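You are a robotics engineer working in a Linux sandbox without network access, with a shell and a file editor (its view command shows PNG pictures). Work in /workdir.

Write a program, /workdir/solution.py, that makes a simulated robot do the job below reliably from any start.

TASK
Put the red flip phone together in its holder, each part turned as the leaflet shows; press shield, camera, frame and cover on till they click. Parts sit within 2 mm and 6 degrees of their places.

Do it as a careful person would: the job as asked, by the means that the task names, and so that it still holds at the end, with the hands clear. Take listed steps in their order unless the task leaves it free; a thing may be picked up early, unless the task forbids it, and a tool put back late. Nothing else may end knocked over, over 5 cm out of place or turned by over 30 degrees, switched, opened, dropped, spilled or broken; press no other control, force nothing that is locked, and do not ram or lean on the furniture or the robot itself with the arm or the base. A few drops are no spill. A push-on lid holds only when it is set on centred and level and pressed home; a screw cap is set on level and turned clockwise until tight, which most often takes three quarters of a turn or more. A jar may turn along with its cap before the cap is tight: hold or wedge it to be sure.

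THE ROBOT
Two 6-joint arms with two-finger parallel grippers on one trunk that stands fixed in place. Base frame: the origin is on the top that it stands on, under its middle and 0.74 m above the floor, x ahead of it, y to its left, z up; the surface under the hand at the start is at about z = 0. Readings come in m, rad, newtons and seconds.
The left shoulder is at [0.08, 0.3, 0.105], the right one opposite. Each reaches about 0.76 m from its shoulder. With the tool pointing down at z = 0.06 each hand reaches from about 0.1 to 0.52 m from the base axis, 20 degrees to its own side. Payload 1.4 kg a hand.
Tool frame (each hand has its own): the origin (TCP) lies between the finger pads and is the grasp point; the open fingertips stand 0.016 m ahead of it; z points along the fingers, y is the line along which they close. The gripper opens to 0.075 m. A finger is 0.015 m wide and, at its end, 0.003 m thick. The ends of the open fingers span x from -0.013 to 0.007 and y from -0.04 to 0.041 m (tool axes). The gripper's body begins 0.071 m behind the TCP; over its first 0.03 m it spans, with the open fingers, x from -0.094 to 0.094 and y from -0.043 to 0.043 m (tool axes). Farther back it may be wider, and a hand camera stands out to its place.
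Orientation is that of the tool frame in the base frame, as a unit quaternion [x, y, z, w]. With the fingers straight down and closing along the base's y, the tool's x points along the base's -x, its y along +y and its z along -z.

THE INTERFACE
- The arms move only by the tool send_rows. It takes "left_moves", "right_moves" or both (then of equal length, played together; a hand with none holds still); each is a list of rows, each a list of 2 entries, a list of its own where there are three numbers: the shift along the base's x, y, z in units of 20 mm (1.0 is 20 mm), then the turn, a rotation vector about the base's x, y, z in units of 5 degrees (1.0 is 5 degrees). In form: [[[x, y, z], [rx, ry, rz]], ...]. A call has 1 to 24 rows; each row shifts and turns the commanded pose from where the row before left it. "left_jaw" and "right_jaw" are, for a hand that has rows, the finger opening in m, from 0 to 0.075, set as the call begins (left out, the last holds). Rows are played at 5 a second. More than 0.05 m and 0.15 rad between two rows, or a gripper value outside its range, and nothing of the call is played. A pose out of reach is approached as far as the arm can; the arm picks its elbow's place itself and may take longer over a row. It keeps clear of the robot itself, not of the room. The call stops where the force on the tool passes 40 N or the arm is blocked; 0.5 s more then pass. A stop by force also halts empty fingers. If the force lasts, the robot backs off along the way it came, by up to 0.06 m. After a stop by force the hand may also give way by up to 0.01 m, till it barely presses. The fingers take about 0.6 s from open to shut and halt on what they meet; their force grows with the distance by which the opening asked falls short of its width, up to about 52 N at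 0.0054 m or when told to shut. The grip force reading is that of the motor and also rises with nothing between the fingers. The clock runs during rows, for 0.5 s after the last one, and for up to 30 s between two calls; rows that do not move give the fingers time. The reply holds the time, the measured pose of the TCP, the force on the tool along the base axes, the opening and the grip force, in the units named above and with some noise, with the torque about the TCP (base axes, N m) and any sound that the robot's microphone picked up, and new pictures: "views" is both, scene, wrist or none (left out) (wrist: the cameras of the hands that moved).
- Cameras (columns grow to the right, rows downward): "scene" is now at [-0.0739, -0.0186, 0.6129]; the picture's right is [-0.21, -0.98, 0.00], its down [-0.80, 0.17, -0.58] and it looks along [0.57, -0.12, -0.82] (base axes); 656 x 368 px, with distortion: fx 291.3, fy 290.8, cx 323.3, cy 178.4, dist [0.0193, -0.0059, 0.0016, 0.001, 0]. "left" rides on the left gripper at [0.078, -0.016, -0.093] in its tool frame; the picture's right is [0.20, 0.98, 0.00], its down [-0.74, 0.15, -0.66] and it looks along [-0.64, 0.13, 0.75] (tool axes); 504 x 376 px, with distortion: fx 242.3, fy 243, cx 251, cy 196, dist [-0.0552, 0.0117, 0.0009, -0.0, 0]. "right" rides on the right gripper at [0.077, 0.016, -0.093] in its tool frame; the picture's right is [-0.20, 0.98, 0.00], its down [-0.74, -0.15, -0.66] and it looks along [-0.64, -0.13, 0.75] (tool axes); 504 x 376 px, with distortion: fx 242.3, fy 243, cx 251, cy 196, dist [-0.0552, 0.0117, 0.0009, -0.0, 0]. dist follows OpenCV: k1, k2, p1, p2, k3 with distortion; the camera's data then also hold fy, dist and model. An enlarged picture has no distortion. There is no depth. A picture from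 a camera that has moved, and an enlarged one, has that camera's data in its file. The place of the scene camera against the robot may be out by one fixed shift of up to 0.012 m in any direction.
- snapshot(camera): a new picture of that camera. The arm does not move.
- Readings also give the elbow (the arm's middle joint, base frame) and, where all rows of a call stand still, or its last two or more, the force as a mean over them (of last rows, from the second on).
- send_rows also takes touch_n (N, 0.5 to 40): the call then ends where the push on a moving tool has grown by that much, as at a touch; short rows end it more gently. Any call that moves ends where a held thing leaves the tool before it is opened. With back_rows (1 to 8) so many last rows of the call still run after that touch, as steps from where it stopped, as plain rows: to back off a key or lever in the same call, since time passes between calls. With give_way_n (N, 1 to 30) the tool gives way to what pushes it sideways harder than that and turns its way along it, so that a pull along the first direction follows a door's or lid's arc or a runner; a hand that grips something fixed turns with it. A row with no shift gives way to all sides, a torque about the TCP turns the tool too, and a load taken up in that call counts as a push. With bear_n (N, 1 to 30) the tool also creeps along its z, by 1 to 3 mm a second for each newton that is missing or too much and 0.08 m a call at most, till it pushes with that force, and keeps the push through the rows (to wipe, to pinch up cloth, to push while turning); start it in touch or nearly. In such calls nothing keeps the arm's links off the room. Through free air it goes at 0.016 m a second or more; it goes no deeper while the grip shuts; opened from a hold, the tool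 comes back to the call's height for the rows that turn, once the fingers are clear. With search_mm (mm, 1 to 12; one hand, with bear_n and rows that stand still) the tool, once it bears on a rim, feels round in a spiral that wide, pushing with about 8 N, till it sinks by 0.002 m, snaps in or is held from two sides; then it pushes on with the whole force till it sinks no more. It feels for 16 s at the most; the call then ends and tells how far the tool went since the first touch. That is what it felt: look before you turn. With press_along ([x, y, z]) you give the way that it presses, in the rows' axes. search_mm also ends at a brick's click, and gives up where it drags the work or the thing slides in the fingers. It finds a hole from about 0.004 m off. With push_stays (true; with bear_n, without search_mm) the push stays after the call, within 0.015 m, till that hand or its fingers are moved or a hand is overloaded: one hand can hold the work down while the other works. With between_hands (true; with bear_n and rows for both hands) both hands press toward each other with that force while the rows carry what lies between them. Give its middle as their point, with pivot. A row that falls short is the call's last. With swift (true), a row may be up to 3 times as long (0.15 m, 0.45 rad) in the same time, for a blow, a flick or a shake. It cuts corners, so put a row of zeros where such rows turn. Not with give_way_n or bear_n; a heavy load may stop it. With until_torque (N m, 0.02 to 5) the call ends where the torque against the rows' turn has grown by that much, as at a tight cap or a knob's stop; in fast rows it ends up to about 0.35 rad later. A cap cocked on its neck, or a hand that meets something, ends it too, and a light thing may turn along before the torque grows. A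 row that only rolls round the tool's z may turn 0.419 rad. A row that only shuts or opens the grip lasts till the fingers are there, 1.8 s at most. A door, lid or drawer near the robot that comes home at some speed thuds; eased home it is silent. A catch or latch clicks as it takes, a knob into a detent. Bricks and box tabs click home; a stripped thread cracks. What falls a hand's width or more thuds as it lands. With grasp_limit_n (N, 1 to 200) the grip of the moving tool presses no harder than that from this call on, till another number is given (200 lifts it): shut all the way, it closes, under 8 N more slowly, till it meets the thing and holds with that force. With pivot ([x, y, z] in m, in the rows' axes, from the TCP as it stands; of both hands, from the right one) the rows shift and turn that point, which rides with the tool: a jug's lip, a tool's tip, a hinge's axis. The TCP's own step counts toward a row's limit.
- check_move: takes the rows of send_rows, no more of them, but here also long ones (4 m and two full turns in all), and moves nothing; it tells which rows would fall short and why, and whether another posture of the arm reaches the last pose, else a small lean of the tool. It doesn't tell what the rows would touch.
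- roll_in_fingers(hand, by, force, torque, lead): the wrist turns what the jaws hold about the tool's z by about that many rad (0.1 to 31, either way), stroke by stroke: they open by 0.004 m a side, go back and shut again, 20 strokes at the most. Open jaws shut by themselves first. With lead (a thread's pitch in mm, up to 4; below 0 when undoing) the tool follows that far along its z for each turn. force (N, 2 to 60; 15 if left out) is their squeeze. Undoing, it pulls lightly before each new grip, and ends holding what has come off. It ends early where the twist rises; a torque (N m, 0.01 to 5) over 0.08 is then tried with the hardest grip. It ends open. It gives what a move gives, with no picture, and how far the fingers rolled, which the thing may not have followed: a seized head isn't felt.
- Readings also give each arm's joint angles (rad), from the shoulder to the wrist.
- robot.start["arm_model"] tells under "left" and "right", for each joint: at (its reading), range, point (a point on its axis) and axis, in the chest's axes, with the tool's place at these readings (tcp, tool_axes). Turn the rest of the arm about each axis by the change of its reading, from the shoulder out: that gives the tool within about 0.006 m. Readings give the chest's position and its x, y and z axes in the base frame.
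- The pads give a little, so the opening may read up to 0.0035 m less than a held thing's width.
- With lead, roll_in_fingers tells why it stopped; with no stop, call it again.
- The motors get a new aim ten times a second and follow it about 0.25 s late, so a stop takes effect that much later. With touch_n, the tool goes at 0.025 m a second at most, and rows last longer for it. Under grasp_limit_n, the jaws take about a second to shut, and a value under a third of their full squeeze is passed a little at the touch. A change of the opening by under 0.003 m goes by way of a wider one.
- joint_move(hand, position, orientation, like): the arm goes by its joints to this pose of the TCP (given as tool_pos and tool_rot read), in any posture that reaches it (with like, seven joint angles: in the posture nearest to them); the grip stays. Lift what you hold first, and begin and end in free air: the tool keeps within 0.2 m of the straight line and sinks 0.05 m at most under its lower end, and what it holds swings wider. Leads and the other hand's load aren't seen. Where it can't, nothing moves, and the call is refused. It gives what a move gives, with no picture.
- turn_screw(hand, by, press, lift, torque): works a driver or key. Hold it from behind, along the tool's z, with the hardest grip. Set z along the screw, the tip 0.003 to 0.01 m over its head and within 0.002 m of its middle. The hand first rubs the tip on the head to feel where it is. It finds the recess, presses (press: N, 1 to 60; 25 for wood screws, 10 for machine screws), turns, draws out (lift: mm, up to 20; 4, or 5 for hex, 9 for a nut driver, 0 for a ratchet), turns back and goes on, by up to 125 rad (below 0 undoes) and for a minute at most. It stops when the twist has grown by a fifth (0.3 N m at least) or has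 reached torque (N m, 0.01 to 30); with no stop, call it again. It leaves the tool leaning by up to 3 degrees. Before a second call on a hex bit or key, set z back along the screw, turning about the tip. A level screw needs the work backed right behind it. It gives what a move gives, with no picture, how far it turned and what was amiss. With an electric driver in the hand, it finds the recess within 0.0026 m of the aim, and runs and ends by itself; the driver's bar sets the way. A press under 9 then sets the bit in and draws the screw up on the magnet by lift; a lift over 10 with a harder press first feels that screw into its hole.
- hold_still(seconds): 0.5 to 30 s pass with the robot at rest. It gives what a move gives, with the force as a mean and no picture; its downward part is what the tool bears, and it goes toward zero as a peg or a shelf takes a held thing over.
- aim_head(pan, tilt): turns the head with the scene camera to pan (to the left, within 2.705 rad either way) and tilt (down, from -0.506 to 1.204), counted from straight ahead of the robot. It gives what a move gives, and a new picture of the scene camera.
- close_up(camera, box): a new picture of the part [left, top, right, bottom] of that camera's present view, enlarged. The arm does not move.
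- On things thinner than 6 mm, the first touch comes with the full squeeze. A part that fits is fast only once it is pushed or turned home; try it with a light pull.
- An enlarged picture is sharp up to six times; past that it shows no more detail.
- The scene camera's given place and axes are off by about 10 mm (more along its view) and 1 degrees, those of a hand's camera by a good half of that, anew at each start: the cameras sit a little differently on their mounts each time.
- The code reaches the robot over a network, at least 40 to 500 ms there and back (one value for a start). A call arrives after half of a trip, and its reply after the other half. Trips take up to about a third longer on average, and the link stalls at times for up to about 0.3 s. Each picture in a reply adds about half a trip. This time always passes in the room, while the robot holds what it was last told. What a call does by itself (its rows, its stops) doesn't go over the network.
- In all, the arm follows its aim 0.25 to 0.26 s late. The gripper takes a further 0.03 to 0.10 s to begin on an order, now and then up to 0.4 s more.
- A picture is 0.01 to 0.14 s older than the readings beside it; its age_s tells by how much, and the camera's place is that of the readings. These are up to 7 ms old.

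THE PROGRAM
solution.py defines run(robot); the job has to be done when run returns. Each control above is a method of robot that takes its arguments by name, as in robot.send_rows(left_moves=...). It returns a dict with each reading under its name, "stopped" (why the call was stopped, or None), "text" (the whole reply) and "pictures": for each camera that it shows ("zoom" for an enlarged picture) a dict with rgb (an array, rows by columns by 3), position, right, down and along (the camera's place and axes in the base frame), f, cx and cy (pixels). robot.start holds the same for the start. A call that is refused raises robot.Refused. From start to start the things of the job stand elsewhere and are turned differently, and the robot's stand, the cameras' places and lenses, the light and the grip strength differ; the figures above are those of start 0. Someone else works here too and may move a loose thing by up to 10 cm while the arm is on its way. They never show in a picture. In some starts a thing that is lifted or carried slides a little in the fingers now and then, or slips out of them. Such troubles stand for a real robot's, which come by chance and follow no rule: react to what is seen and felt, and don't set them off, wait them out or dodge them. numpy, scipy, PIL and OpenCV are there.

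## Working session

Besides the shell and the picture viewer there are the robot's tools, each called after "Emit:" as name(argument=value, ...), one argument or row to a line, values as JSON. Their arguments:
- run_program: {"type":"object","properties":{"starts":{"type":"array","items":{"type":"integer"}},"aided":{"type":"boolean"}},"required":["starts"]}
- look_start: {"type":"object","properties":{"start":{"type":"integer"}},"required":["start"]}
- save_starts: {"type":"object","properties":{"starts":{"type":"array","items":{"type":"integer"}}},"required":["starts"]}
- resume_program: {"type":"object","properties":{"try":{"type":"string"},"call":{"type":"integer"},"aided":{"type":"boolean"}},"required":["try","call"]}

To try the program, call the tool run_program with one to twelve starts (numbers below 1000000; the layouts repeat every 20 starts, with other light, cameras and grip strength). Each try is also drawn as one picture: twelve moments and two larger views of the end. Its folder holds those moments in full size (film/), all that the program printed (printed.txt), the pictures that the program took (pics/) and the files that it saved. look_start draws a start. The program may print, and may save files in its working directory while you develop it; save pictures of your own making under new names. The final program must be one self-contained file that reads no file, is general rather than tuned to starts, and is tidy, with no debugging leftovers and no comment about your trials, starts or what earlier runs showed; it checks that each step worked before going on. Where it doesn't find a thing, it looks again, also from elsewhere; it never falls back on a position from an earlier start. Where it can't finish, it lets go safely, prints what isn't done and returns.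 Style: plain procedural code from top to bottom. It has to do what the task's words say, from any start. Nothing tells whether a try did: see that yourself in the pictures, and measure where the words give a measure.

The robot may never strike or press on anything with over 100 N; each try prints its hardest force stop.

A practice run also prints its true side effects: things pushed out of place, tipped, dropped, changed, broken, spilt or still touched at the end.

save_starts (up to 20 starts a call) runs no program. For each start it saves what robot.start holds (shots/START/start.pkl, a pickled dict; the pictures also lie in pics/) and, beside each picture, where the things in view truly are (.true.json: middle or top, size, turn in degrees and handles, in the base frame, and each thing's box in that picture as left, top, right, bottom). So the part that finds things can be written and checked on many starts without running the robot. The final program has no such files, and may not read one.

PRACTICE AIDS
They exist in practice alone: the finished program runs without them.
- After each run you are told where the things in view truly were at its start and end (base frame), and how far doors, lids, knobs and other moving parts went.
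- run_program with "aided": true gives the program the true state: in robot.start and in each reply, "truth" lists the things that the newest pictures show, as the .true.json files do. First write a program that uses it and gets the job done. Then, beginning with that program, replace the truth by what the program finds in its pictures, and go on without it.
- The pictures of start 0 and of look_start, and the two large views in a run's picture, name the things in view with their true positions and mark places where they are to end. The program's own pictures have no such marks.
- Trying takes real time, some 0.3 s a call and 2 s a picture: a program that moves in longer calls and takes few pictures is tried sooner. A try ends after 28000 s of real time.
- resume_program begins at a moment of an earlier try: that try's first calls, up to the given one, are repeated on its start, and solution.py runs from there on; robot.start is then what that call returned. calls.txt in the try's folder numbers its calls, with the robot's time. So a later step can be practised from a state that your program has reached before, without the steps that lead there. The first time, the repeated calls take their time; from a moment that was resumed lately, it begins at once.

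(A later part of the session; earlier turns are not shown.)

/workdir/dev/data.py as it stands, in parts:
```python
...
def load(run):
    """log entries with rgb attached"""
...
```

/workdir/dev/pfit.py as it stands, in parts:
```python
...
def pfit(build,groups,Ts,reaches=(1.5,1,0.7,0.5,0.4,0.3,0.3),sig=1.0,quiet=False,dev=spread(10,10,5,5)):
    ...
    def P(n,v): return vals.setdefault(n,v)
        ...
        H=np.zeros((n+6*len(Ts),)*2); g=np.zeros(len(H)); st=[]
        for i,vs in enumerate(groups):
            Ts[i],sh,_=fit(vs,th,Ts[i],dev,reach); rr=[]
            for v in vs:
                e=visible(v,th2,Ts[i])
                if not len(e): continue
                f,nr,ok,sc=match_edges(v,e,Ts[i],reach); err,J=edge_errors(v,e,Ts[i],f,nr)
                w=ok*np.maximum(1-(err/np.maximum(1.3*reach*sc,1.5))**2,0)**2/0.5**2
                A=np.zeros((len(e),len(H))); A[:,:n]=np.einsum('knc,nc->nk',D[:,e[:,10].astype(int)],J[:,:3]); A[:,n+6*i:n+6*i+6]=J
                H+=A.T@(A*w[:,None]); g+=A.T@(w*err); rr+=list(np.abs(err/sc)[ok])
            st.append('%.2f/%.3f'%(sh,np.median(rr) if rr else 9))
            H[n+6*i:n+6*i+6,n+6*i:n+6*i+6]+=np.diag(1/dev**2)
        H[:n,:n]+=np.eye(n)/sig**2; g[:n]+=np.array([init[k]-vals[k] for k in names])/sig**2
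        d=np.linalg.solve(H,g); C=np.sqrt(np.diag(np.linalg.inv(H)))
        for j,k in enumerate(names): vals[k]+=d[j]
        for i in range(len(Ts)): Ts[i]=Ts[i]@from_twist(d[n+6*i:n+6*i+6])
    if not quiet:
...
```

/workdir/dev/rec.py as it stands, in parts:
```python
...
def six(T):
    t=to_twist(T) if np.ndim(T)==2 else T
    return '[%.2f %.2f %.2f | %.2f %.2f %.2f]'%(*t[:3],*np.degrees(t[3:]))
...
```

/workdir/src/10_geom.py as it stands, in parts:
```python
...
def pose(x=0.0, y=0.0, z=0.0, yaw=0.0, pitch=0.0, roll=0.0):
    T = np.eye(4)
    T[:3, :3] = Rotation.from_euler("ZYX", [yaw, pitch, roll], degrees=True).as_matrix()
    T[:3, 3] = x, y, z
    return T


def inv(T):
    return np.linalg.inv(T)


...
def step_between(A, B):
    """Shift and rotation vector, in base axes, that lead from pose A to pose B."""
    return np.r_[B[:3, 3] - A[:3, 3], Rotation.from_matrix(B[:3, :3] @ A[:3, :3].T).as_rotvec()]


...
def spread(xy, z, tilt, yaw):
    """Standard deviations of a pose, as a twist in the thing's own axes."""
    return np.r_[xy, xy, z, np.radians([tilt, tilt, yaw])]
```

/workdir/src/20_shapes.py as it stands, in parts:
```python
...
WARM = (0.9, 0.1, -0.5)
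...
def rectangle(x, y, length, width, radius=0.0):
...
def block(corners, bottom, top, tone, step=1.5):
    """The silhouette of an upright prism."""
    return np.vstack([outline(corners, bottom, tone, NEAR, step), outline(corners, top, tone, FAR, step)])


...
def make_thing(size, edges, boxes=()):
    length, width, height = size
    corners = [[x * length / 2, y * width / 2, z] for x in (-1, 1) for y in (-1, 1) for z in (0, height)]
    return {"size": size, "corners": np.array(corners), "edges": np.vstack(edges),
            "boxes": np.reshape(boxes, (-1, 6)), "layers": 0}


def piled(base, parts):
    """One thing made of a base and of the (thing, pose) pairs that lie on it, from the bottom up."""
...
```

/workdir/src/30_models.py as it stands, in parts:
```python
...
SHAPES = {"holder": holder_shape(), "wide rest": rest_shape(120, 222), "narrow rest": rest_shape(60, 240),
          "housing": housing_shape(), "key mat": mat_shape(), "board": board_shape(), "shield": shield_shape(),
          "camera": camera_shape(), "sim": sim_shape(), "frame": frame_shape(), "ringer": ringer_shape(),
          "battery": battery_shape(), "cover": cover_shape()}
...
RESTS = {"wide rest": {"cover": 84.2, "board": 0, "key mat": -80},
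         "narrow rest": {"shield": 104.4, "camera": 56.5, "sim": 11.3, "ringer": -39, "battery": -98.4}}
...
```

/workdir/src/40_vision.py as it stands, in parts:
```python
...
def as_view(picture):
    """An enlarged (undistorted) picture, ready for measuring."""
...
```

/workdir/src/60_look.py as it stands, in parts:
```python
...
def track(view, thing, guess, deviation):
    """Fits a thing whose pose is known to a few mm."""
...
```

View /workdir/tmp/a.png

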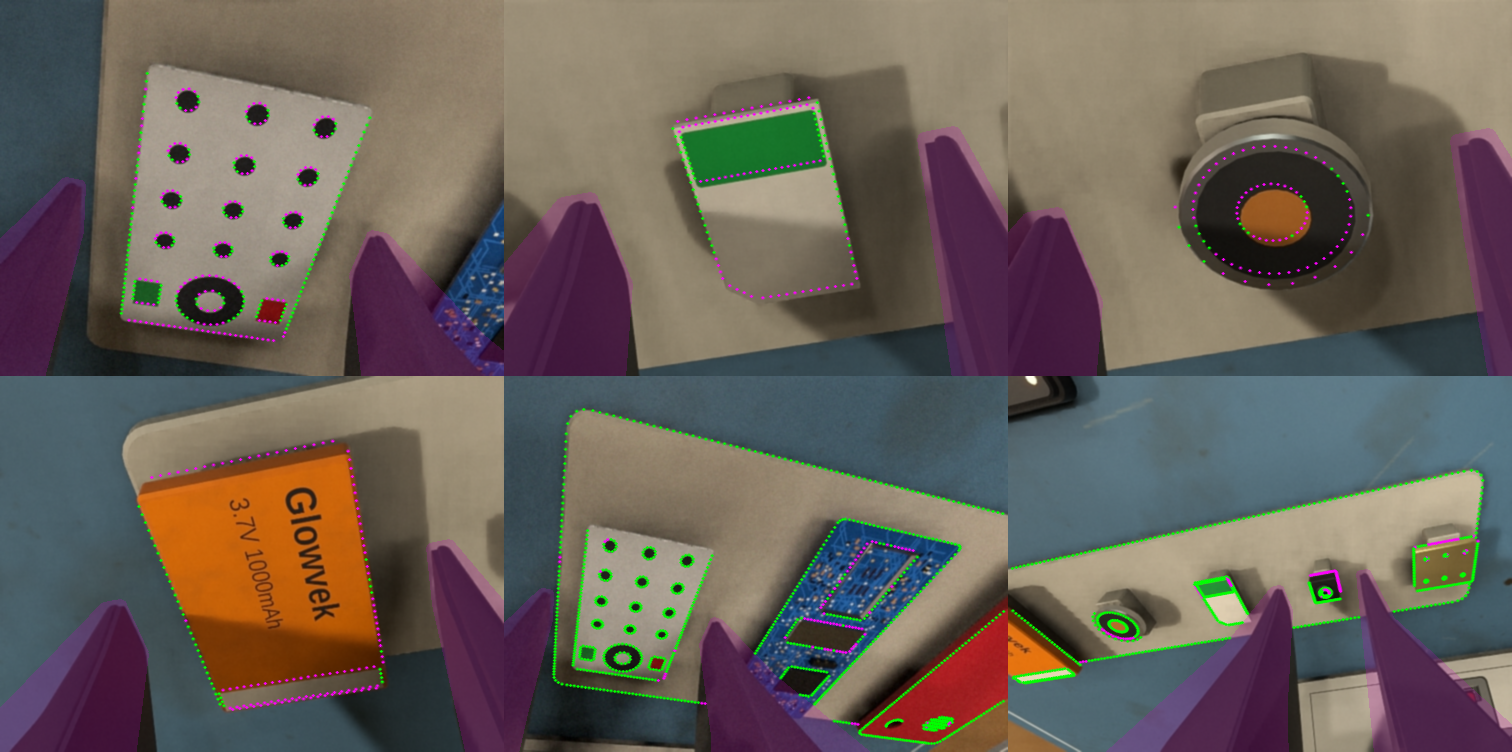

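```bash
cd /workdir/dev; sed -i 's/e\[:,10\].astype/e[:,11].astype/' pfit.py; cat > m3.py <<'E'
from d19 import *
from pfit import pfit
for rest,(L,W) in (('narrow rest',(60,240)),('wide rest',(120,222))):
    DD=[d for d in D if d['rest']==rest]
    def build(P):
        base=make_thing((L,W,13),[block(rectangle(0,0,P('L',L),P('W',W) if rest=='wide rest' else W,P('r',5.6)),P('z0',1),P('z1',3.5),WARM,step=2)])
        return dict(piled(base,[(SHAPES[n],pose(P('x'+n,0) if n not in('sim','board') else 0,P('y'+n,y),13)) for n,y in RESTS[rest].items()]),layers=0)
    def b2(P):
        t=build(P); t['edges'][:,10]=0; return t
    th,Ts,v=pfit(b2,[[d['wide']] for d in DD],[d['T'] for d in DD],reaches=(2,1.5,1,0.7,0.5,0.5))
    for d,T0 in sorted(zip(DD,Ts),key=lambda a:a[0]['name']):
        n=d['name']; P=T0@pose(v.get('x'+n,0),v['y'+n],13)
        T,s,_=track(d['near'],SHAPES[n],P,spread(3,3,0.2,2))
        T2,s2,_=track(d['near'],SHAPES[n],P,spread(3,0.001,0.001,2))
        print(n,d['start'],'%.2f'%s,six(inv(P)@T),'%.2f'%s2,(inv(P)@T2)[:2,3])
E
python3 m3.py; python3 - <<'E'
import json
for t in json.load(open('/workdir/start0/pics/000_scene.true.json')) if 0 else []: print(t)
import glob
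f=glob.glob('/workdir/shots/0/**/*scene.true.json',recursive=True)[0]
j=json.load(open(f))
for t in (j if isinstance(j,list) else j.get('things',j)): print({k:t[k] for k in t if k in('name','size','centre','foot_top_z')})
E
```

```text
   0.91/0.093 0.92/0.101 0.92/0.134 0.88/0.092 0.91/0.070 0.96/0.080 0.96/0.091 0.91/0.123 0.93/0.081 0.96/0.060 0.87/0.125 0.86/0.145 0.82/0.140 0.82/0.108 0.82/0.082 0.97/0.088 0.97/0.105 0.93/0.129 0.90/0.075 0.94/0.056
   L=60.05 r=5.36(0.07) z0=2.57(0.05) z1=3.64 xshield=0.07 yshield=103.94 xcamera=0.16 ycamera=55.51 ysim=10.31 xringer=0.03 yringer=-39.88 xbattery=0.23 ybattery=-99.23
battery 13 1.00 [0.15 0.07 -0.03 | -0.03 -0.29 -0.03] 1.00 [0.16 0.07]
battery 5 0.94 [-0.04 0.11 0.29 | 0.01 -0.09 -0.07] 0.94 [0.22 0.05]
battery 6 0.86 [-0.18 0.12 0.43 | -0.15 0.13 -0.09] 0.88 [0.27 0.03]
battery 9 0.97 [-0.07 0.14 0.32 | 0.01 -0.07 -0.00] 1.00 [0.21 0.09]
camera 13 0.93 [0.49 -0.15 -0.45 | 0.06 0.15 0.23] 0.93 [ 0.11 -0.05]
camera 5 1.00 [1.50 -0.27 -1.52 | -0.17 0.03 -0.27] 0.89 [0.36 0.08]
camera 6 0.96 [1.85 -0.25 -1.14 | -0.14 0.11 -0.40] 0.87 [0.58 0.01]
camera 9 1.00 [1.63 -0.24 -1.93 | -0.20 0.05 -0.29] 0.83 [0.21 0.09]
ringer 13 0.98 [-0.57 0.21 1.38 | 0.01 -0.05 0.00] 1.00 [ 0.72 -0.13]
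ringer 5 0.98 [-0.34 0.27 1.02 | -0.01 -0.05 0.00] 1.00 [0.44 0.07]
ringer 6 0.95 [-0.36 0.23 0.94 | 0.00 -0.03 2.00] 0.96 [0.7  0.05]
ringer 9 0.98 [0.26 0.31 1.89 | 0.01 -0.06 -2.00] 0.82 [1.77 0.02]
shield 13 0.93 [1.57 0.02 0.28 | 0.08 0.20 0.05] 0.93 [ 1.82 -0.05]
shield 5 0.99 [0.38 -0.03 -0.26 | 0.07 0.52 0.13] 0.96 [0.26 0.02]
shield 6 0.95 [0.34 -0.02 -0.06 | 0.08 0.51 0.07] 0.93 [ 0.3  -0.01]
shield 9 0.97 [0.93 0.39 -0.55 | 0.08 0.30 0.07] 0.95 [0.56 0.51]
sim 13 1.00 [-1.01 0.26 1.39 | 0.06 -0.06 0.26] 0.89 [ 0.1  -0.03]
sim 5 0.92 [-0.41 0.36 1.34 | 0.07 -0.12 0.20] 0.87 [0.43 0.18]
sim 6 0.93 [-0.63 0.26 1.27 | 0.08 -0.02 0.38] 0.90 [0.66 0.08]
sim 9 0.96 [-0.50 0.20 1.33 | 0.06 -0.12 0.14] 0.89 [0.33 0.05]
   0.83/0.071 0.91/0.105 0.92/0.085 0.90/0.069 0.94/0.091 0.95/0.081 0.91/0.068 0.91/0.082 0.96/0.065 0.81/0.078 0.90/0.099 0.86/0.085
   L=120.39 W=222.59(0.06) r=6.01(0.08) z0=3.33(0.07) z1=3.23 xcover=-0.08 ycover=84.29 yboard=-0.06 xkey mat=0.07 ykey mat=-80.20
board 13 0.73 [0.04 0.22 0.06 | -0.04 0.02 -0.07] 0.73 [0.08 0.23]
board 5 0.83 [0.10 0.19 0.04 | 0.01 0.03 -0.08] 0.82 [0.12 0.19]
board 6 0.78 [0.10 0.16 0.24 | 0.03 0.08 -0.06] 0.78 [0.22 0.18]
board 9 0.71 [0.29 0.20 0.15 | -0.15 0.02 -0.09] 0.71 [0.42 0.22]
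cover 13 0.91 [-0.13 -0.01 0.15 | -0.10 -0.02 -0.04] 0.93 [-0.06  0.01]
cover 5 1.00 [-0.09 -0.06 0.33 | -0.16 -0.03 -0.07] 0.96 [ 0.23 -0.02]
cover 6 0.98 [0.03 0.01 0.22 | -0.14 -0.08 -0.08] 1.00 [0.19 0.03]
cover 9 0.89 [-0.21 0.10 0.32 | -0.17 -0.04 -0.10] 0.87 [0.09 0.19]
key mat 13 0.92 [-0.02 0.07 0.20 | -0.18 -0.05 -0.04] 0.92 [0.12 0.12]
key mat 5 0.98 [0.13 0.07 0.10 | -0.19 -0.17 -0.08] 0.97 [0.2  0.09]
key mat 6 0.96 [0.03 0.02 0.21 | -0.16 -0.12 -0.05] 0.97 [0.18 0.05]
key mat 9 0.88 [-0.12 0.10 0.26 | -0.13 0.06 -0.08] 0.87 [0.17 0.17]
{'name': 'flip phone housing', 'centre': [0.221, 0.077, 0.007], 'size': [0.052, 0.112, 0.013], 'foot_top_z': [0.0, 0.013]}
{'name': 'key mat', 'centre': [0.397, 0.161, 0.015], 'size': [0.042, 0.066, 0.004], 'foot_top_z': [0.013, 0.017]}
{'name': 'circuit board', 'centre': [0.41, 0.24, 0.015], 'size': [0.046, 0.1, 0.004], 'foot_top_z': [0.013, 0.017]}
{'name': 'sim card', 'centre': [0.376, -0.192, 0.013], 'size': [0.015, 0.025, 0.001], 'foot_top_z': [0.013, 0.014]}
{'name': 'ringer', 'centre': [0.377, -0.242, 0.015], 'size': [0.02, 0.02, 0.004], 'foot_top_z': [0.013, 0.017]}
{'name': 'flat battery', 'centre': [0.378, -0.301, 0.016], 'size': [0.034, 0.05, 0.006], 'foot_top_z': [0.013, 0.019]}
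{'name': 'shield can', 'centre': [0.374, -0.099, 0.014], 'size': [0.023, 0.019, 0.003], 'foot_top_z': [0.013, 0.016]}
{'name': 'camera module', 'centre': [0.375, -0.147, 0.016], 'size': [0.011, 0.011, 0.006], 'foot_top_z': [0.013, 0.019]}
{'name': 'middle frame', 'centre': [0.123, -0.116, 0.005], 'size': [0.052, 0.106, 0.009], 'foot_top_z': [0.0, 0.009]}
{'name': 'battery cover', 'centre': [0.423, 0.323, 0.015], 'size': [0.052, 0.106, 0.004], 'foot_top_z': [0.013, 0.017]}
{'name': 'wide parts rest', 'centre': [0.41, 0.24, 0.007], 'size': [0.222, 0.12, 0.013], 'foot_top_z': [0.0, 0.013]}
{'name': 'narrow parts rest', 'centre': [0.376, -0.203, 0.007], 'size': [0.24, 0.06, 0.013], 'foot_top_z': [0.0, 0.013]}
{'name': 'case hood', 'centre': [0.41, 0.565, 0.04], 'size': [0.072, 0.05, 0.081], 'foot_top_z': [0.0, 0.081]}
{'name': 'leaflet', 'centre': [0.621, 0.039, 0.133], 'size': [0.42, 0.193, 0.265], 'foot_top_z': [0.0, 0.265]}
{'name': 'board rest', 'centre': [0.46, 0.675, 0.007], 'size': [0.076, 0.056, 0.013], 'foot_top_z': [0.0, 0.013]}
```

```bash
cd /workdir/dev; python3 - <<'E'
from d19 import *
for d in D:
    rd='/workdir/runs/019_start'+d['start']; L=pickle.load(open(rd+'/log.pkl','rb'))
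    i=[k for k,l in enumerate(L) if l['pictures'].get('zoom',{}).get('n')==d['n']][0]
    def cam(l): p=dict(l['pictures']['zoom'],rgb=np.zeros((4,4,3),np.uint8)); return as_view(p)['camera']
    h='left' if d['rest']=='wide rest' else 'right'
    s=pickle.load(open('/workdir/shots/%s/start.pkl'%d['start'],'rb'))
    def tool(r):
        T=pose(*1000*np.array(r[h+'_tool_pos'])); T[:3,:3]=Rotation.from_quat(r[h+'_tool_rot']).as_matrix(); return T
    M=inv(as_view(s['pictures'][h])['camera'])@tool(s)
    A,B,C=tool(L[i-1]),cam(L[i])@M,cam(L[i+1])@M
    print(d['start'],d['name'].ljust(8),six(step_between(A,B)),six(step_between(B,C)),L[i]['pictures']['zoom']['age_s'],L[i-1]['clock'],L[i+2]['clock'])
print(L[i]['text'],L[i]['pictures']['zoom']['position'].tolist(),L[i]['pictures']['zoom']['right'].tolist(),list(L[i]))
E
```

```text
13 cover    [-0.07 0.11 0.18 | 0.10 0.03 -0.07] [0.15 0.01 0.05 | 0.01 -0.03 -0.00] 0.044 73.7 75.0
13 board    [0.18 0.04 0.54 | -0.02 0.03 -0.05] [0.12 -0.00 -0.08 | -0.00 -0.01 -0.00] 0.041 82.9 84.2
13 key mat  [-0.13 -0.12 0.08 | 0.12 0.02 -0.03] [0.00 -0.00 0.00 | 0.00 -0.00 -0.00] 0.025 91.8 93.2
13 shield   [-0.47 -0.27 -0.38 | 0.05 -0.02 -0.08] [-0.08 -0.00 -0.47 | 0.00 -0.02 -0.00] 0.052 131.0 132.4
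13 camera   [-0.08 -0.08 -0.03 | 0.05 -0.05 -0.02] [0.14 0.02 0.04 | 0.01 -0.03 0.00] 0.048 139.6 140.9
13 sim      [-0.22 0.10 0.31 | 0.01 -0.17 -0.04] [0.28 0.03 -0.11 | 0.02 -0.06 0.00] 0.033 148.4 149.7
13 ringer   [-0.08 0.03 0.28 | 0.07 -0.00 -0.12] [0.09 0.10 -0.21 | 0.00 0.01 -0.00] 0.038 156.9 158.2
13 battery  [-0.07 -0.08 0.25 | 0.11 -0.09 0.07] [0.01 0.00 -0.09 | -0.00 -0.01 0.00] 0.031 165.4 166.8
5 cover    [-0.36 0.35 -0.65 | -0.02 0.06 -0.03] [0.17 -0.00 -0.04 | -0.00 -0.04 0.00] 0.08 84.3 86.4
5 board    [0.37 -0.14 -0.24 | -0.09 -0.01 -0.02] [-0.01 -0.00 -0.11 | -0.00 0.01 -0.00] 0.097 95.1 97.2
5 key mat  [0.62 0.28 -0.31 | -0.08 -0.03 -0.08] [-0.01 0.00 -0.01 | -0.00 0.00 0.00] 0.077 106.2 108.2
5 shield   [-0.24 0.23 -0.05 | 0.01 0.00 0.03] [-0.00 -0.01 -0.10 | -0.00 0.00 -0.00] 0.082 151.8 153.9
5 camera   [-0.82 -0.36 -0.52 | -0.02 0.13 -0.09] [0.03 0.11 0.02 | 0.00 -0.02 0.00] 0.086 162.7 164.8
5 sim      [0.18 0.11 -0.01 | -0.04 0.05 -0.06] [-0.01 -0.00 -0.11 | -0.00 0.01 0.00] 0.083 173.4 175.6
5 ringer   [-0.17 -0.26 0.08 | 0.02 0.05 0.01] [-0.01 0.00 -0.01 | 0.00 0.01 0.00] 0.09 184.0 186.0
5 battery  [-0.37 -0.06 -0.24 | -0.04 0.12 -0.08] [-0.01 0.00 -0.01 | 0.00 0.01 -0.00] 0.1 194.7 196.7
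6 cover    [0.34 0.22 0.19 | -0.05 -0.02 -0.01] [0.01 0.01 0.01 | 0.00 -0.01 0.00] 0.046 83.1 85.0
6 board    [-0.29 -0.11 -0.48 | -0.08 0.12 -0.12] [0.04 -0.01 -0.07 | -0.00 -0.02 -0.00] 0.042 93.7 95.7
6 key mat  [0.03 0.50 0.02 | -0.04 0.02 0.08] [-0.01 0.01 -0.00 | -0.00 0.00 0.01] 0.032 104.5 106.4
6 shield   [-0.17 0.14 0.30 | -0.08 0.09 0.03] [-0.11 -0.10 -0.11 | -0.00 0.01 0.00] 0.024 149.1 151.0
6 camera   [-0.25 -0.01 0.16 | -0.07 0.09 0.10] [-0.01 -0.11 -0.11 | -0.01 0.01 -0.00] 0.034 159.5 161.5
6 sim      [-0.06 0.02 -0.35 | -0.11 0.01 0.06] [-0.00 -0.01 0.00 | -0.00 -0.00 -0.00] 0.04 169.9 172.0
6 ringer   [-0.04 0.30 -0.20 | -0.12 -0.00 0.02] [-0.01 -0.00 -0.01 | -0.00 0.01 0.00] 0.043 180.4 182.4
6 battery  [-0.20 0.28 -0.04 | -0.11 0.08 0.08] [0.00 -0.00 0.00 | -0.00 -0.00 0.00] 0.032 190.8 192.8
9 cover    [0.52 0.02 0.07 | 0.02 -0.14 0.06] [0.24 0.02 -0.05 | -0.00 -0.04 0.02] 0.045 79.7 81.4
9 board    [0.45 -0.13 0.18 | -0.02 -0.18 0.00] [0.00 0.00 -0.10 | -0.00 -0.00 0.00] 0.047 89.9 91.6
9 key mat  [0.45 -0.46 0.11 | 0.03 -0.07 0.04] [0.12 -0.00 0.01 | -0.00 -0.01 0.00] 0.03 100.2 101.9
9 shield   [-0.14 -0.43 -0.30 | -0.04 -0.08 0.04] [-0.10 -0.27 -0.24 | -0.11 -0.00 -0.00] 0.04 143.9 145.6
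9 camera   [0.32 -0.12 -0.24 | 0.04 -0.15 0.12] [0.02 0.12 0.01 | 0.00 -0.01 0.01] 0.039 153.6 155.3
9 sim      [0.23 -0.01 -0.42 | 0.02 -0.05 0.01] [0.02 -0.01 -0.07 | -0.00 -0.02 -0.01] 0.048 163.2 164.9
9 ringer   [0.13 -0.04 0.04 | 0.05 -0.10 0.00] [-0.89 -0.23 -0.76 | -0.01 0.12 -0.02] 0.044 172.9 174.6
9 battery  [0.39 0.01 -0.19 | -0.03 -0.10 -0.01] [0.11 0.00 -0.09 | -0.00 -0.00 0.00] 0.027 182.5 184.2
1.50 times; it has an f, cx and cy of its own [0.3387, -0.3165, 0.1222] [0.4331, 0.8998, 0.0521] ['stopped', 'text', '1.50 times; it has an f, cx and cy of its own', 'pictures', 'call', 'args', 'tag']
```

```bash
cd /workdir && wc -l src/*.py dev/*.py && cat src/10_geom.py src/20_shapes.py
```

```text
   67 src/10_geom.py
   87 src/20_shapes.py
  126 src/30_models.py
  175 src/40_vision.py
  129 src/50_arm.py
  119 src/60_look.py
  200 src/70_work.py
   18 dev/a1.py
   25 dev/a2.py
   14 dev/a3.py
   56 dev/base.py
    9 dev/calls.py
   22 dev/d19.py
   42 dev/data.py
   21 dev/e1.py
   26 dev/e10.py
   40 dev/e11.py
   29 dev/e2.py
   64 dev/e3.py
   26 dev/e4.py
   18 dev/e5.py
   13 dev/e6.py
    9 dev/e7.py
   23 dev/e8.py
   23 dev/e9.py
   15 dev/f0.py
   26 dev/f1.py
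   32 dev/f2.py
   12 dev/j2.py
   30 dev/jerr.py
   26 dev/kin.py
    7 dev/lay.py
   65 dev/lib.py
   14 dev/m0.py
   45 dev/m1.py
   33 dev/m2.py
   15 dev/m3.py
   34 dev/pfit.py
   11 dev/plot.py
   40 dev/rec.py
    6 dev/show.py
   25 dev/topview.py
   26 dev/trav.py
    8 dev/v.py
 1851 total
import cv2
import numpy as np
from scipy.spatial.transform import Rotation

# ---------------------------------------------------------------- geometry
# Poses are 4x4 matrices. Lengths are in mm; angles are in degrees, joints and twists in rad.


def pose(x=0.0, y=0.0, z=0.0, yaw=0.0, pitch=0.0, roll=0.0):
    T = np.eye(4)
    T[:3, :3] = Rotation.from_euler("ZYX", [yaw, pitch, roll], degrees=True).as_matrix()
    T[:3, 3] = x, y, z
    return T


def inv(T):
    return np.linalg.inv(T)


def apply(T, points):
    return np.asarray(points, float) @ T[:3, :3].T + T[:3, 3]


def shifted(T, shift):
    return pose(*shift) @ T


def turned(T, rotation):
    """A pose turned about its own origin by a rotation matrix in base axes."""
    T = T.copy()
    T[:3, :3] = rotation @ T[:3, :3]
    return T


def from_twist(twist):
    T = np.eye(4)
    T[:3, :3] = Rotation.from_rotvec(twist[3:]).as_matrix()
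    T[:3, 3] = twist[:3]
    return T


def to_twist(T):
    return np.r_[T[:3, 3], Rotation.from_matrix(T[:3, :3]).as_rotvec()]


def step_between(A, B):
    """Shift and rotation vector, in base axes, that lead from pose A to pose B."""
    return np.r_[B[:3, 3] - A[:3, 3], Rotation.from_matrix(B[:3, :3] @ A[:3, :3].T).as_rotvec()]


def yaw_of(T):
    return np.degrees(np.arctan2(-T[0, 1], T[1, 1]))


def tilt_of(T):
    return np.degrees(np.arccos(np.clip(T[2, 2], -1, 1)))


def wrap(angle):
    return (angle + 180) % 360 - 180


def spread(xy, z, tilt, yaw):
    """Standard deviations of a pose, as a twist in the thing's own axes."""
    return np.r_[xy, xy, z, np.radians([tilt, tilt, yaw])]


# ---------------------------------------------------------------- what the things look like
# A thing is a table of edge points: place, outward normal, tone, side, layer in a pile.
# The tone weighs the colours so that the inside of an outline is the brighter side.
# Thing axes: x toward the phone's hinge, y to the left, z up from the thing's underside.

LIGHT = (0.4, 0.4, 0.2)
DARK = (-0.33, -0.34, -0.33)
BLACK = (0.0, -0.3, -0.8)
RED = (1.0, -0.6, -0.3)
BLUE = (-0.9, 0.0, 0.6)
GREEN = (-0.8, 0.3, -0.3)
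YELLOW = (0.6, 0.3, -0.9)
WARM = (0.9, 0.1, -0.5)
ALL, NEAR, FAR = 0, 1, -1  # an edge shows always, or only where its wall faces to / from the camera


def rectangle(x, y, length, width, radius=0.0):
    corners = []
    for k, (sx, sy) in enumerate([(1, 1), (-1, 1), (-1, -1), (1, -1)]):
        for a in np.radians(90 * k + np.linspace(0, 90, 5 if radius else 1)):
            corners.append([x + sx * (length / 2 - radius) + radius * np.cos(a),
                            y + sy * (width / 2 - radius) + radius * np.sin(a)])
    return np.array(corners)


def line(a, b, z, tone, side=ALL, step=1.5):
    """Edge points from a to b, with the inside on the left."""
    a, b = np.array(a, float), np.array(b, float)
    length = np.linalg.norm(b - a)
    count = int(length / step + 0.5)
    dx, dy = (b - a) / length
    return np.array([[*(a + (b - a) * (k + 0.75) / (count + 0.5)), z, dy, -dx, 0, *tone, side, 0]
                     for k in range(count)]).reshape(-1, 11)


def outline(corners, z, tone, side=ALL, step=1.5):
    return np.vstack([line(a, b, z, tone, side, step) for a, b in zip(corners, np.roll(corners, -1, 0))])


def circle(x, y, radius, z, tone, side=ALL, count=12):
    return np.array([[x + radius * np.cos(a), y + radius * np.sin(a), z, np.cos(a), np.sin(a), 0, *tone, side, 0]
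                     for a in np.linspace(0, 2 * np.pi, count, endpoint=False)])


def block(corners, bottom, top, tone, step=1.5):
    """The silhouette of an upright prism."""
    return np.vstack([outline(corners, bottom, tone, NEAR, step), outline(corners, top, tone, FAR, step)])


def mirrored(edges, axis):
    other = edges.copy()
    other[:, [axis, axis + 3]] *= -1
    return np.vstack([edges, other])


def moved(edges, T):
    return np.c_[apply(T, edges[:, :3]), edges[:, 3:6] @ T[:3, :3].T, edges[:, 6:]]


def wall(a, b, bottom, top, tone):
    """The silhouette of one side of an upright prism."""
    return np.vstack([line(a, b, bottom, tone, NEAR, 1), line(a, b, top, tone, FAR, 1)])


def box(x, y, length, width, top):
    """A solid that hides what lies behind it, but not its own edges."""
    return [x - length / 2 + 0.15, y - width / 2 + 0.15, 0, x + length / 2 - 0.15, y + width / 2 - 0.15, top - 0.15]


def make_thing(size, edges, boxes=()):
    length, width, height = size
    corners = [[x * length / 2, y * width / 2, z] for x in (-1, 1) for y in (-1, 1) for z in (0, height)]
    return {"size": size, "corners": np.array(corners), "edges": np.vstack(edges),
            "boxes": np.reshape(boxes, (-1, 6)), "layers": 0}


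def piled(base, parts):
    """One thing made of a base and of the (thing, pose) pairs that lie on it, from the bottom up."""
    edges, boxes = base["edges"], base["boxes"]
    for layer, (thing, T) in enumerate(parts, 1):
        local = apply(inv(T), edges[:, :3])
        covered = (np.abs(local[:, :2]) < np.array(thing["size"][:2]) / 2 + 0.2).all(1)
        edges = np.vstack([edges[~covered], moved(thing["edges"], T) + layer * np.eye(11)[10]])
        boxes = np.vstack([boxes, thing["boxes"] + np.tile(T[:3, 3], 2)])
    return dict(base, edges=edges, boxes=boxes, layers=len(parts))
```

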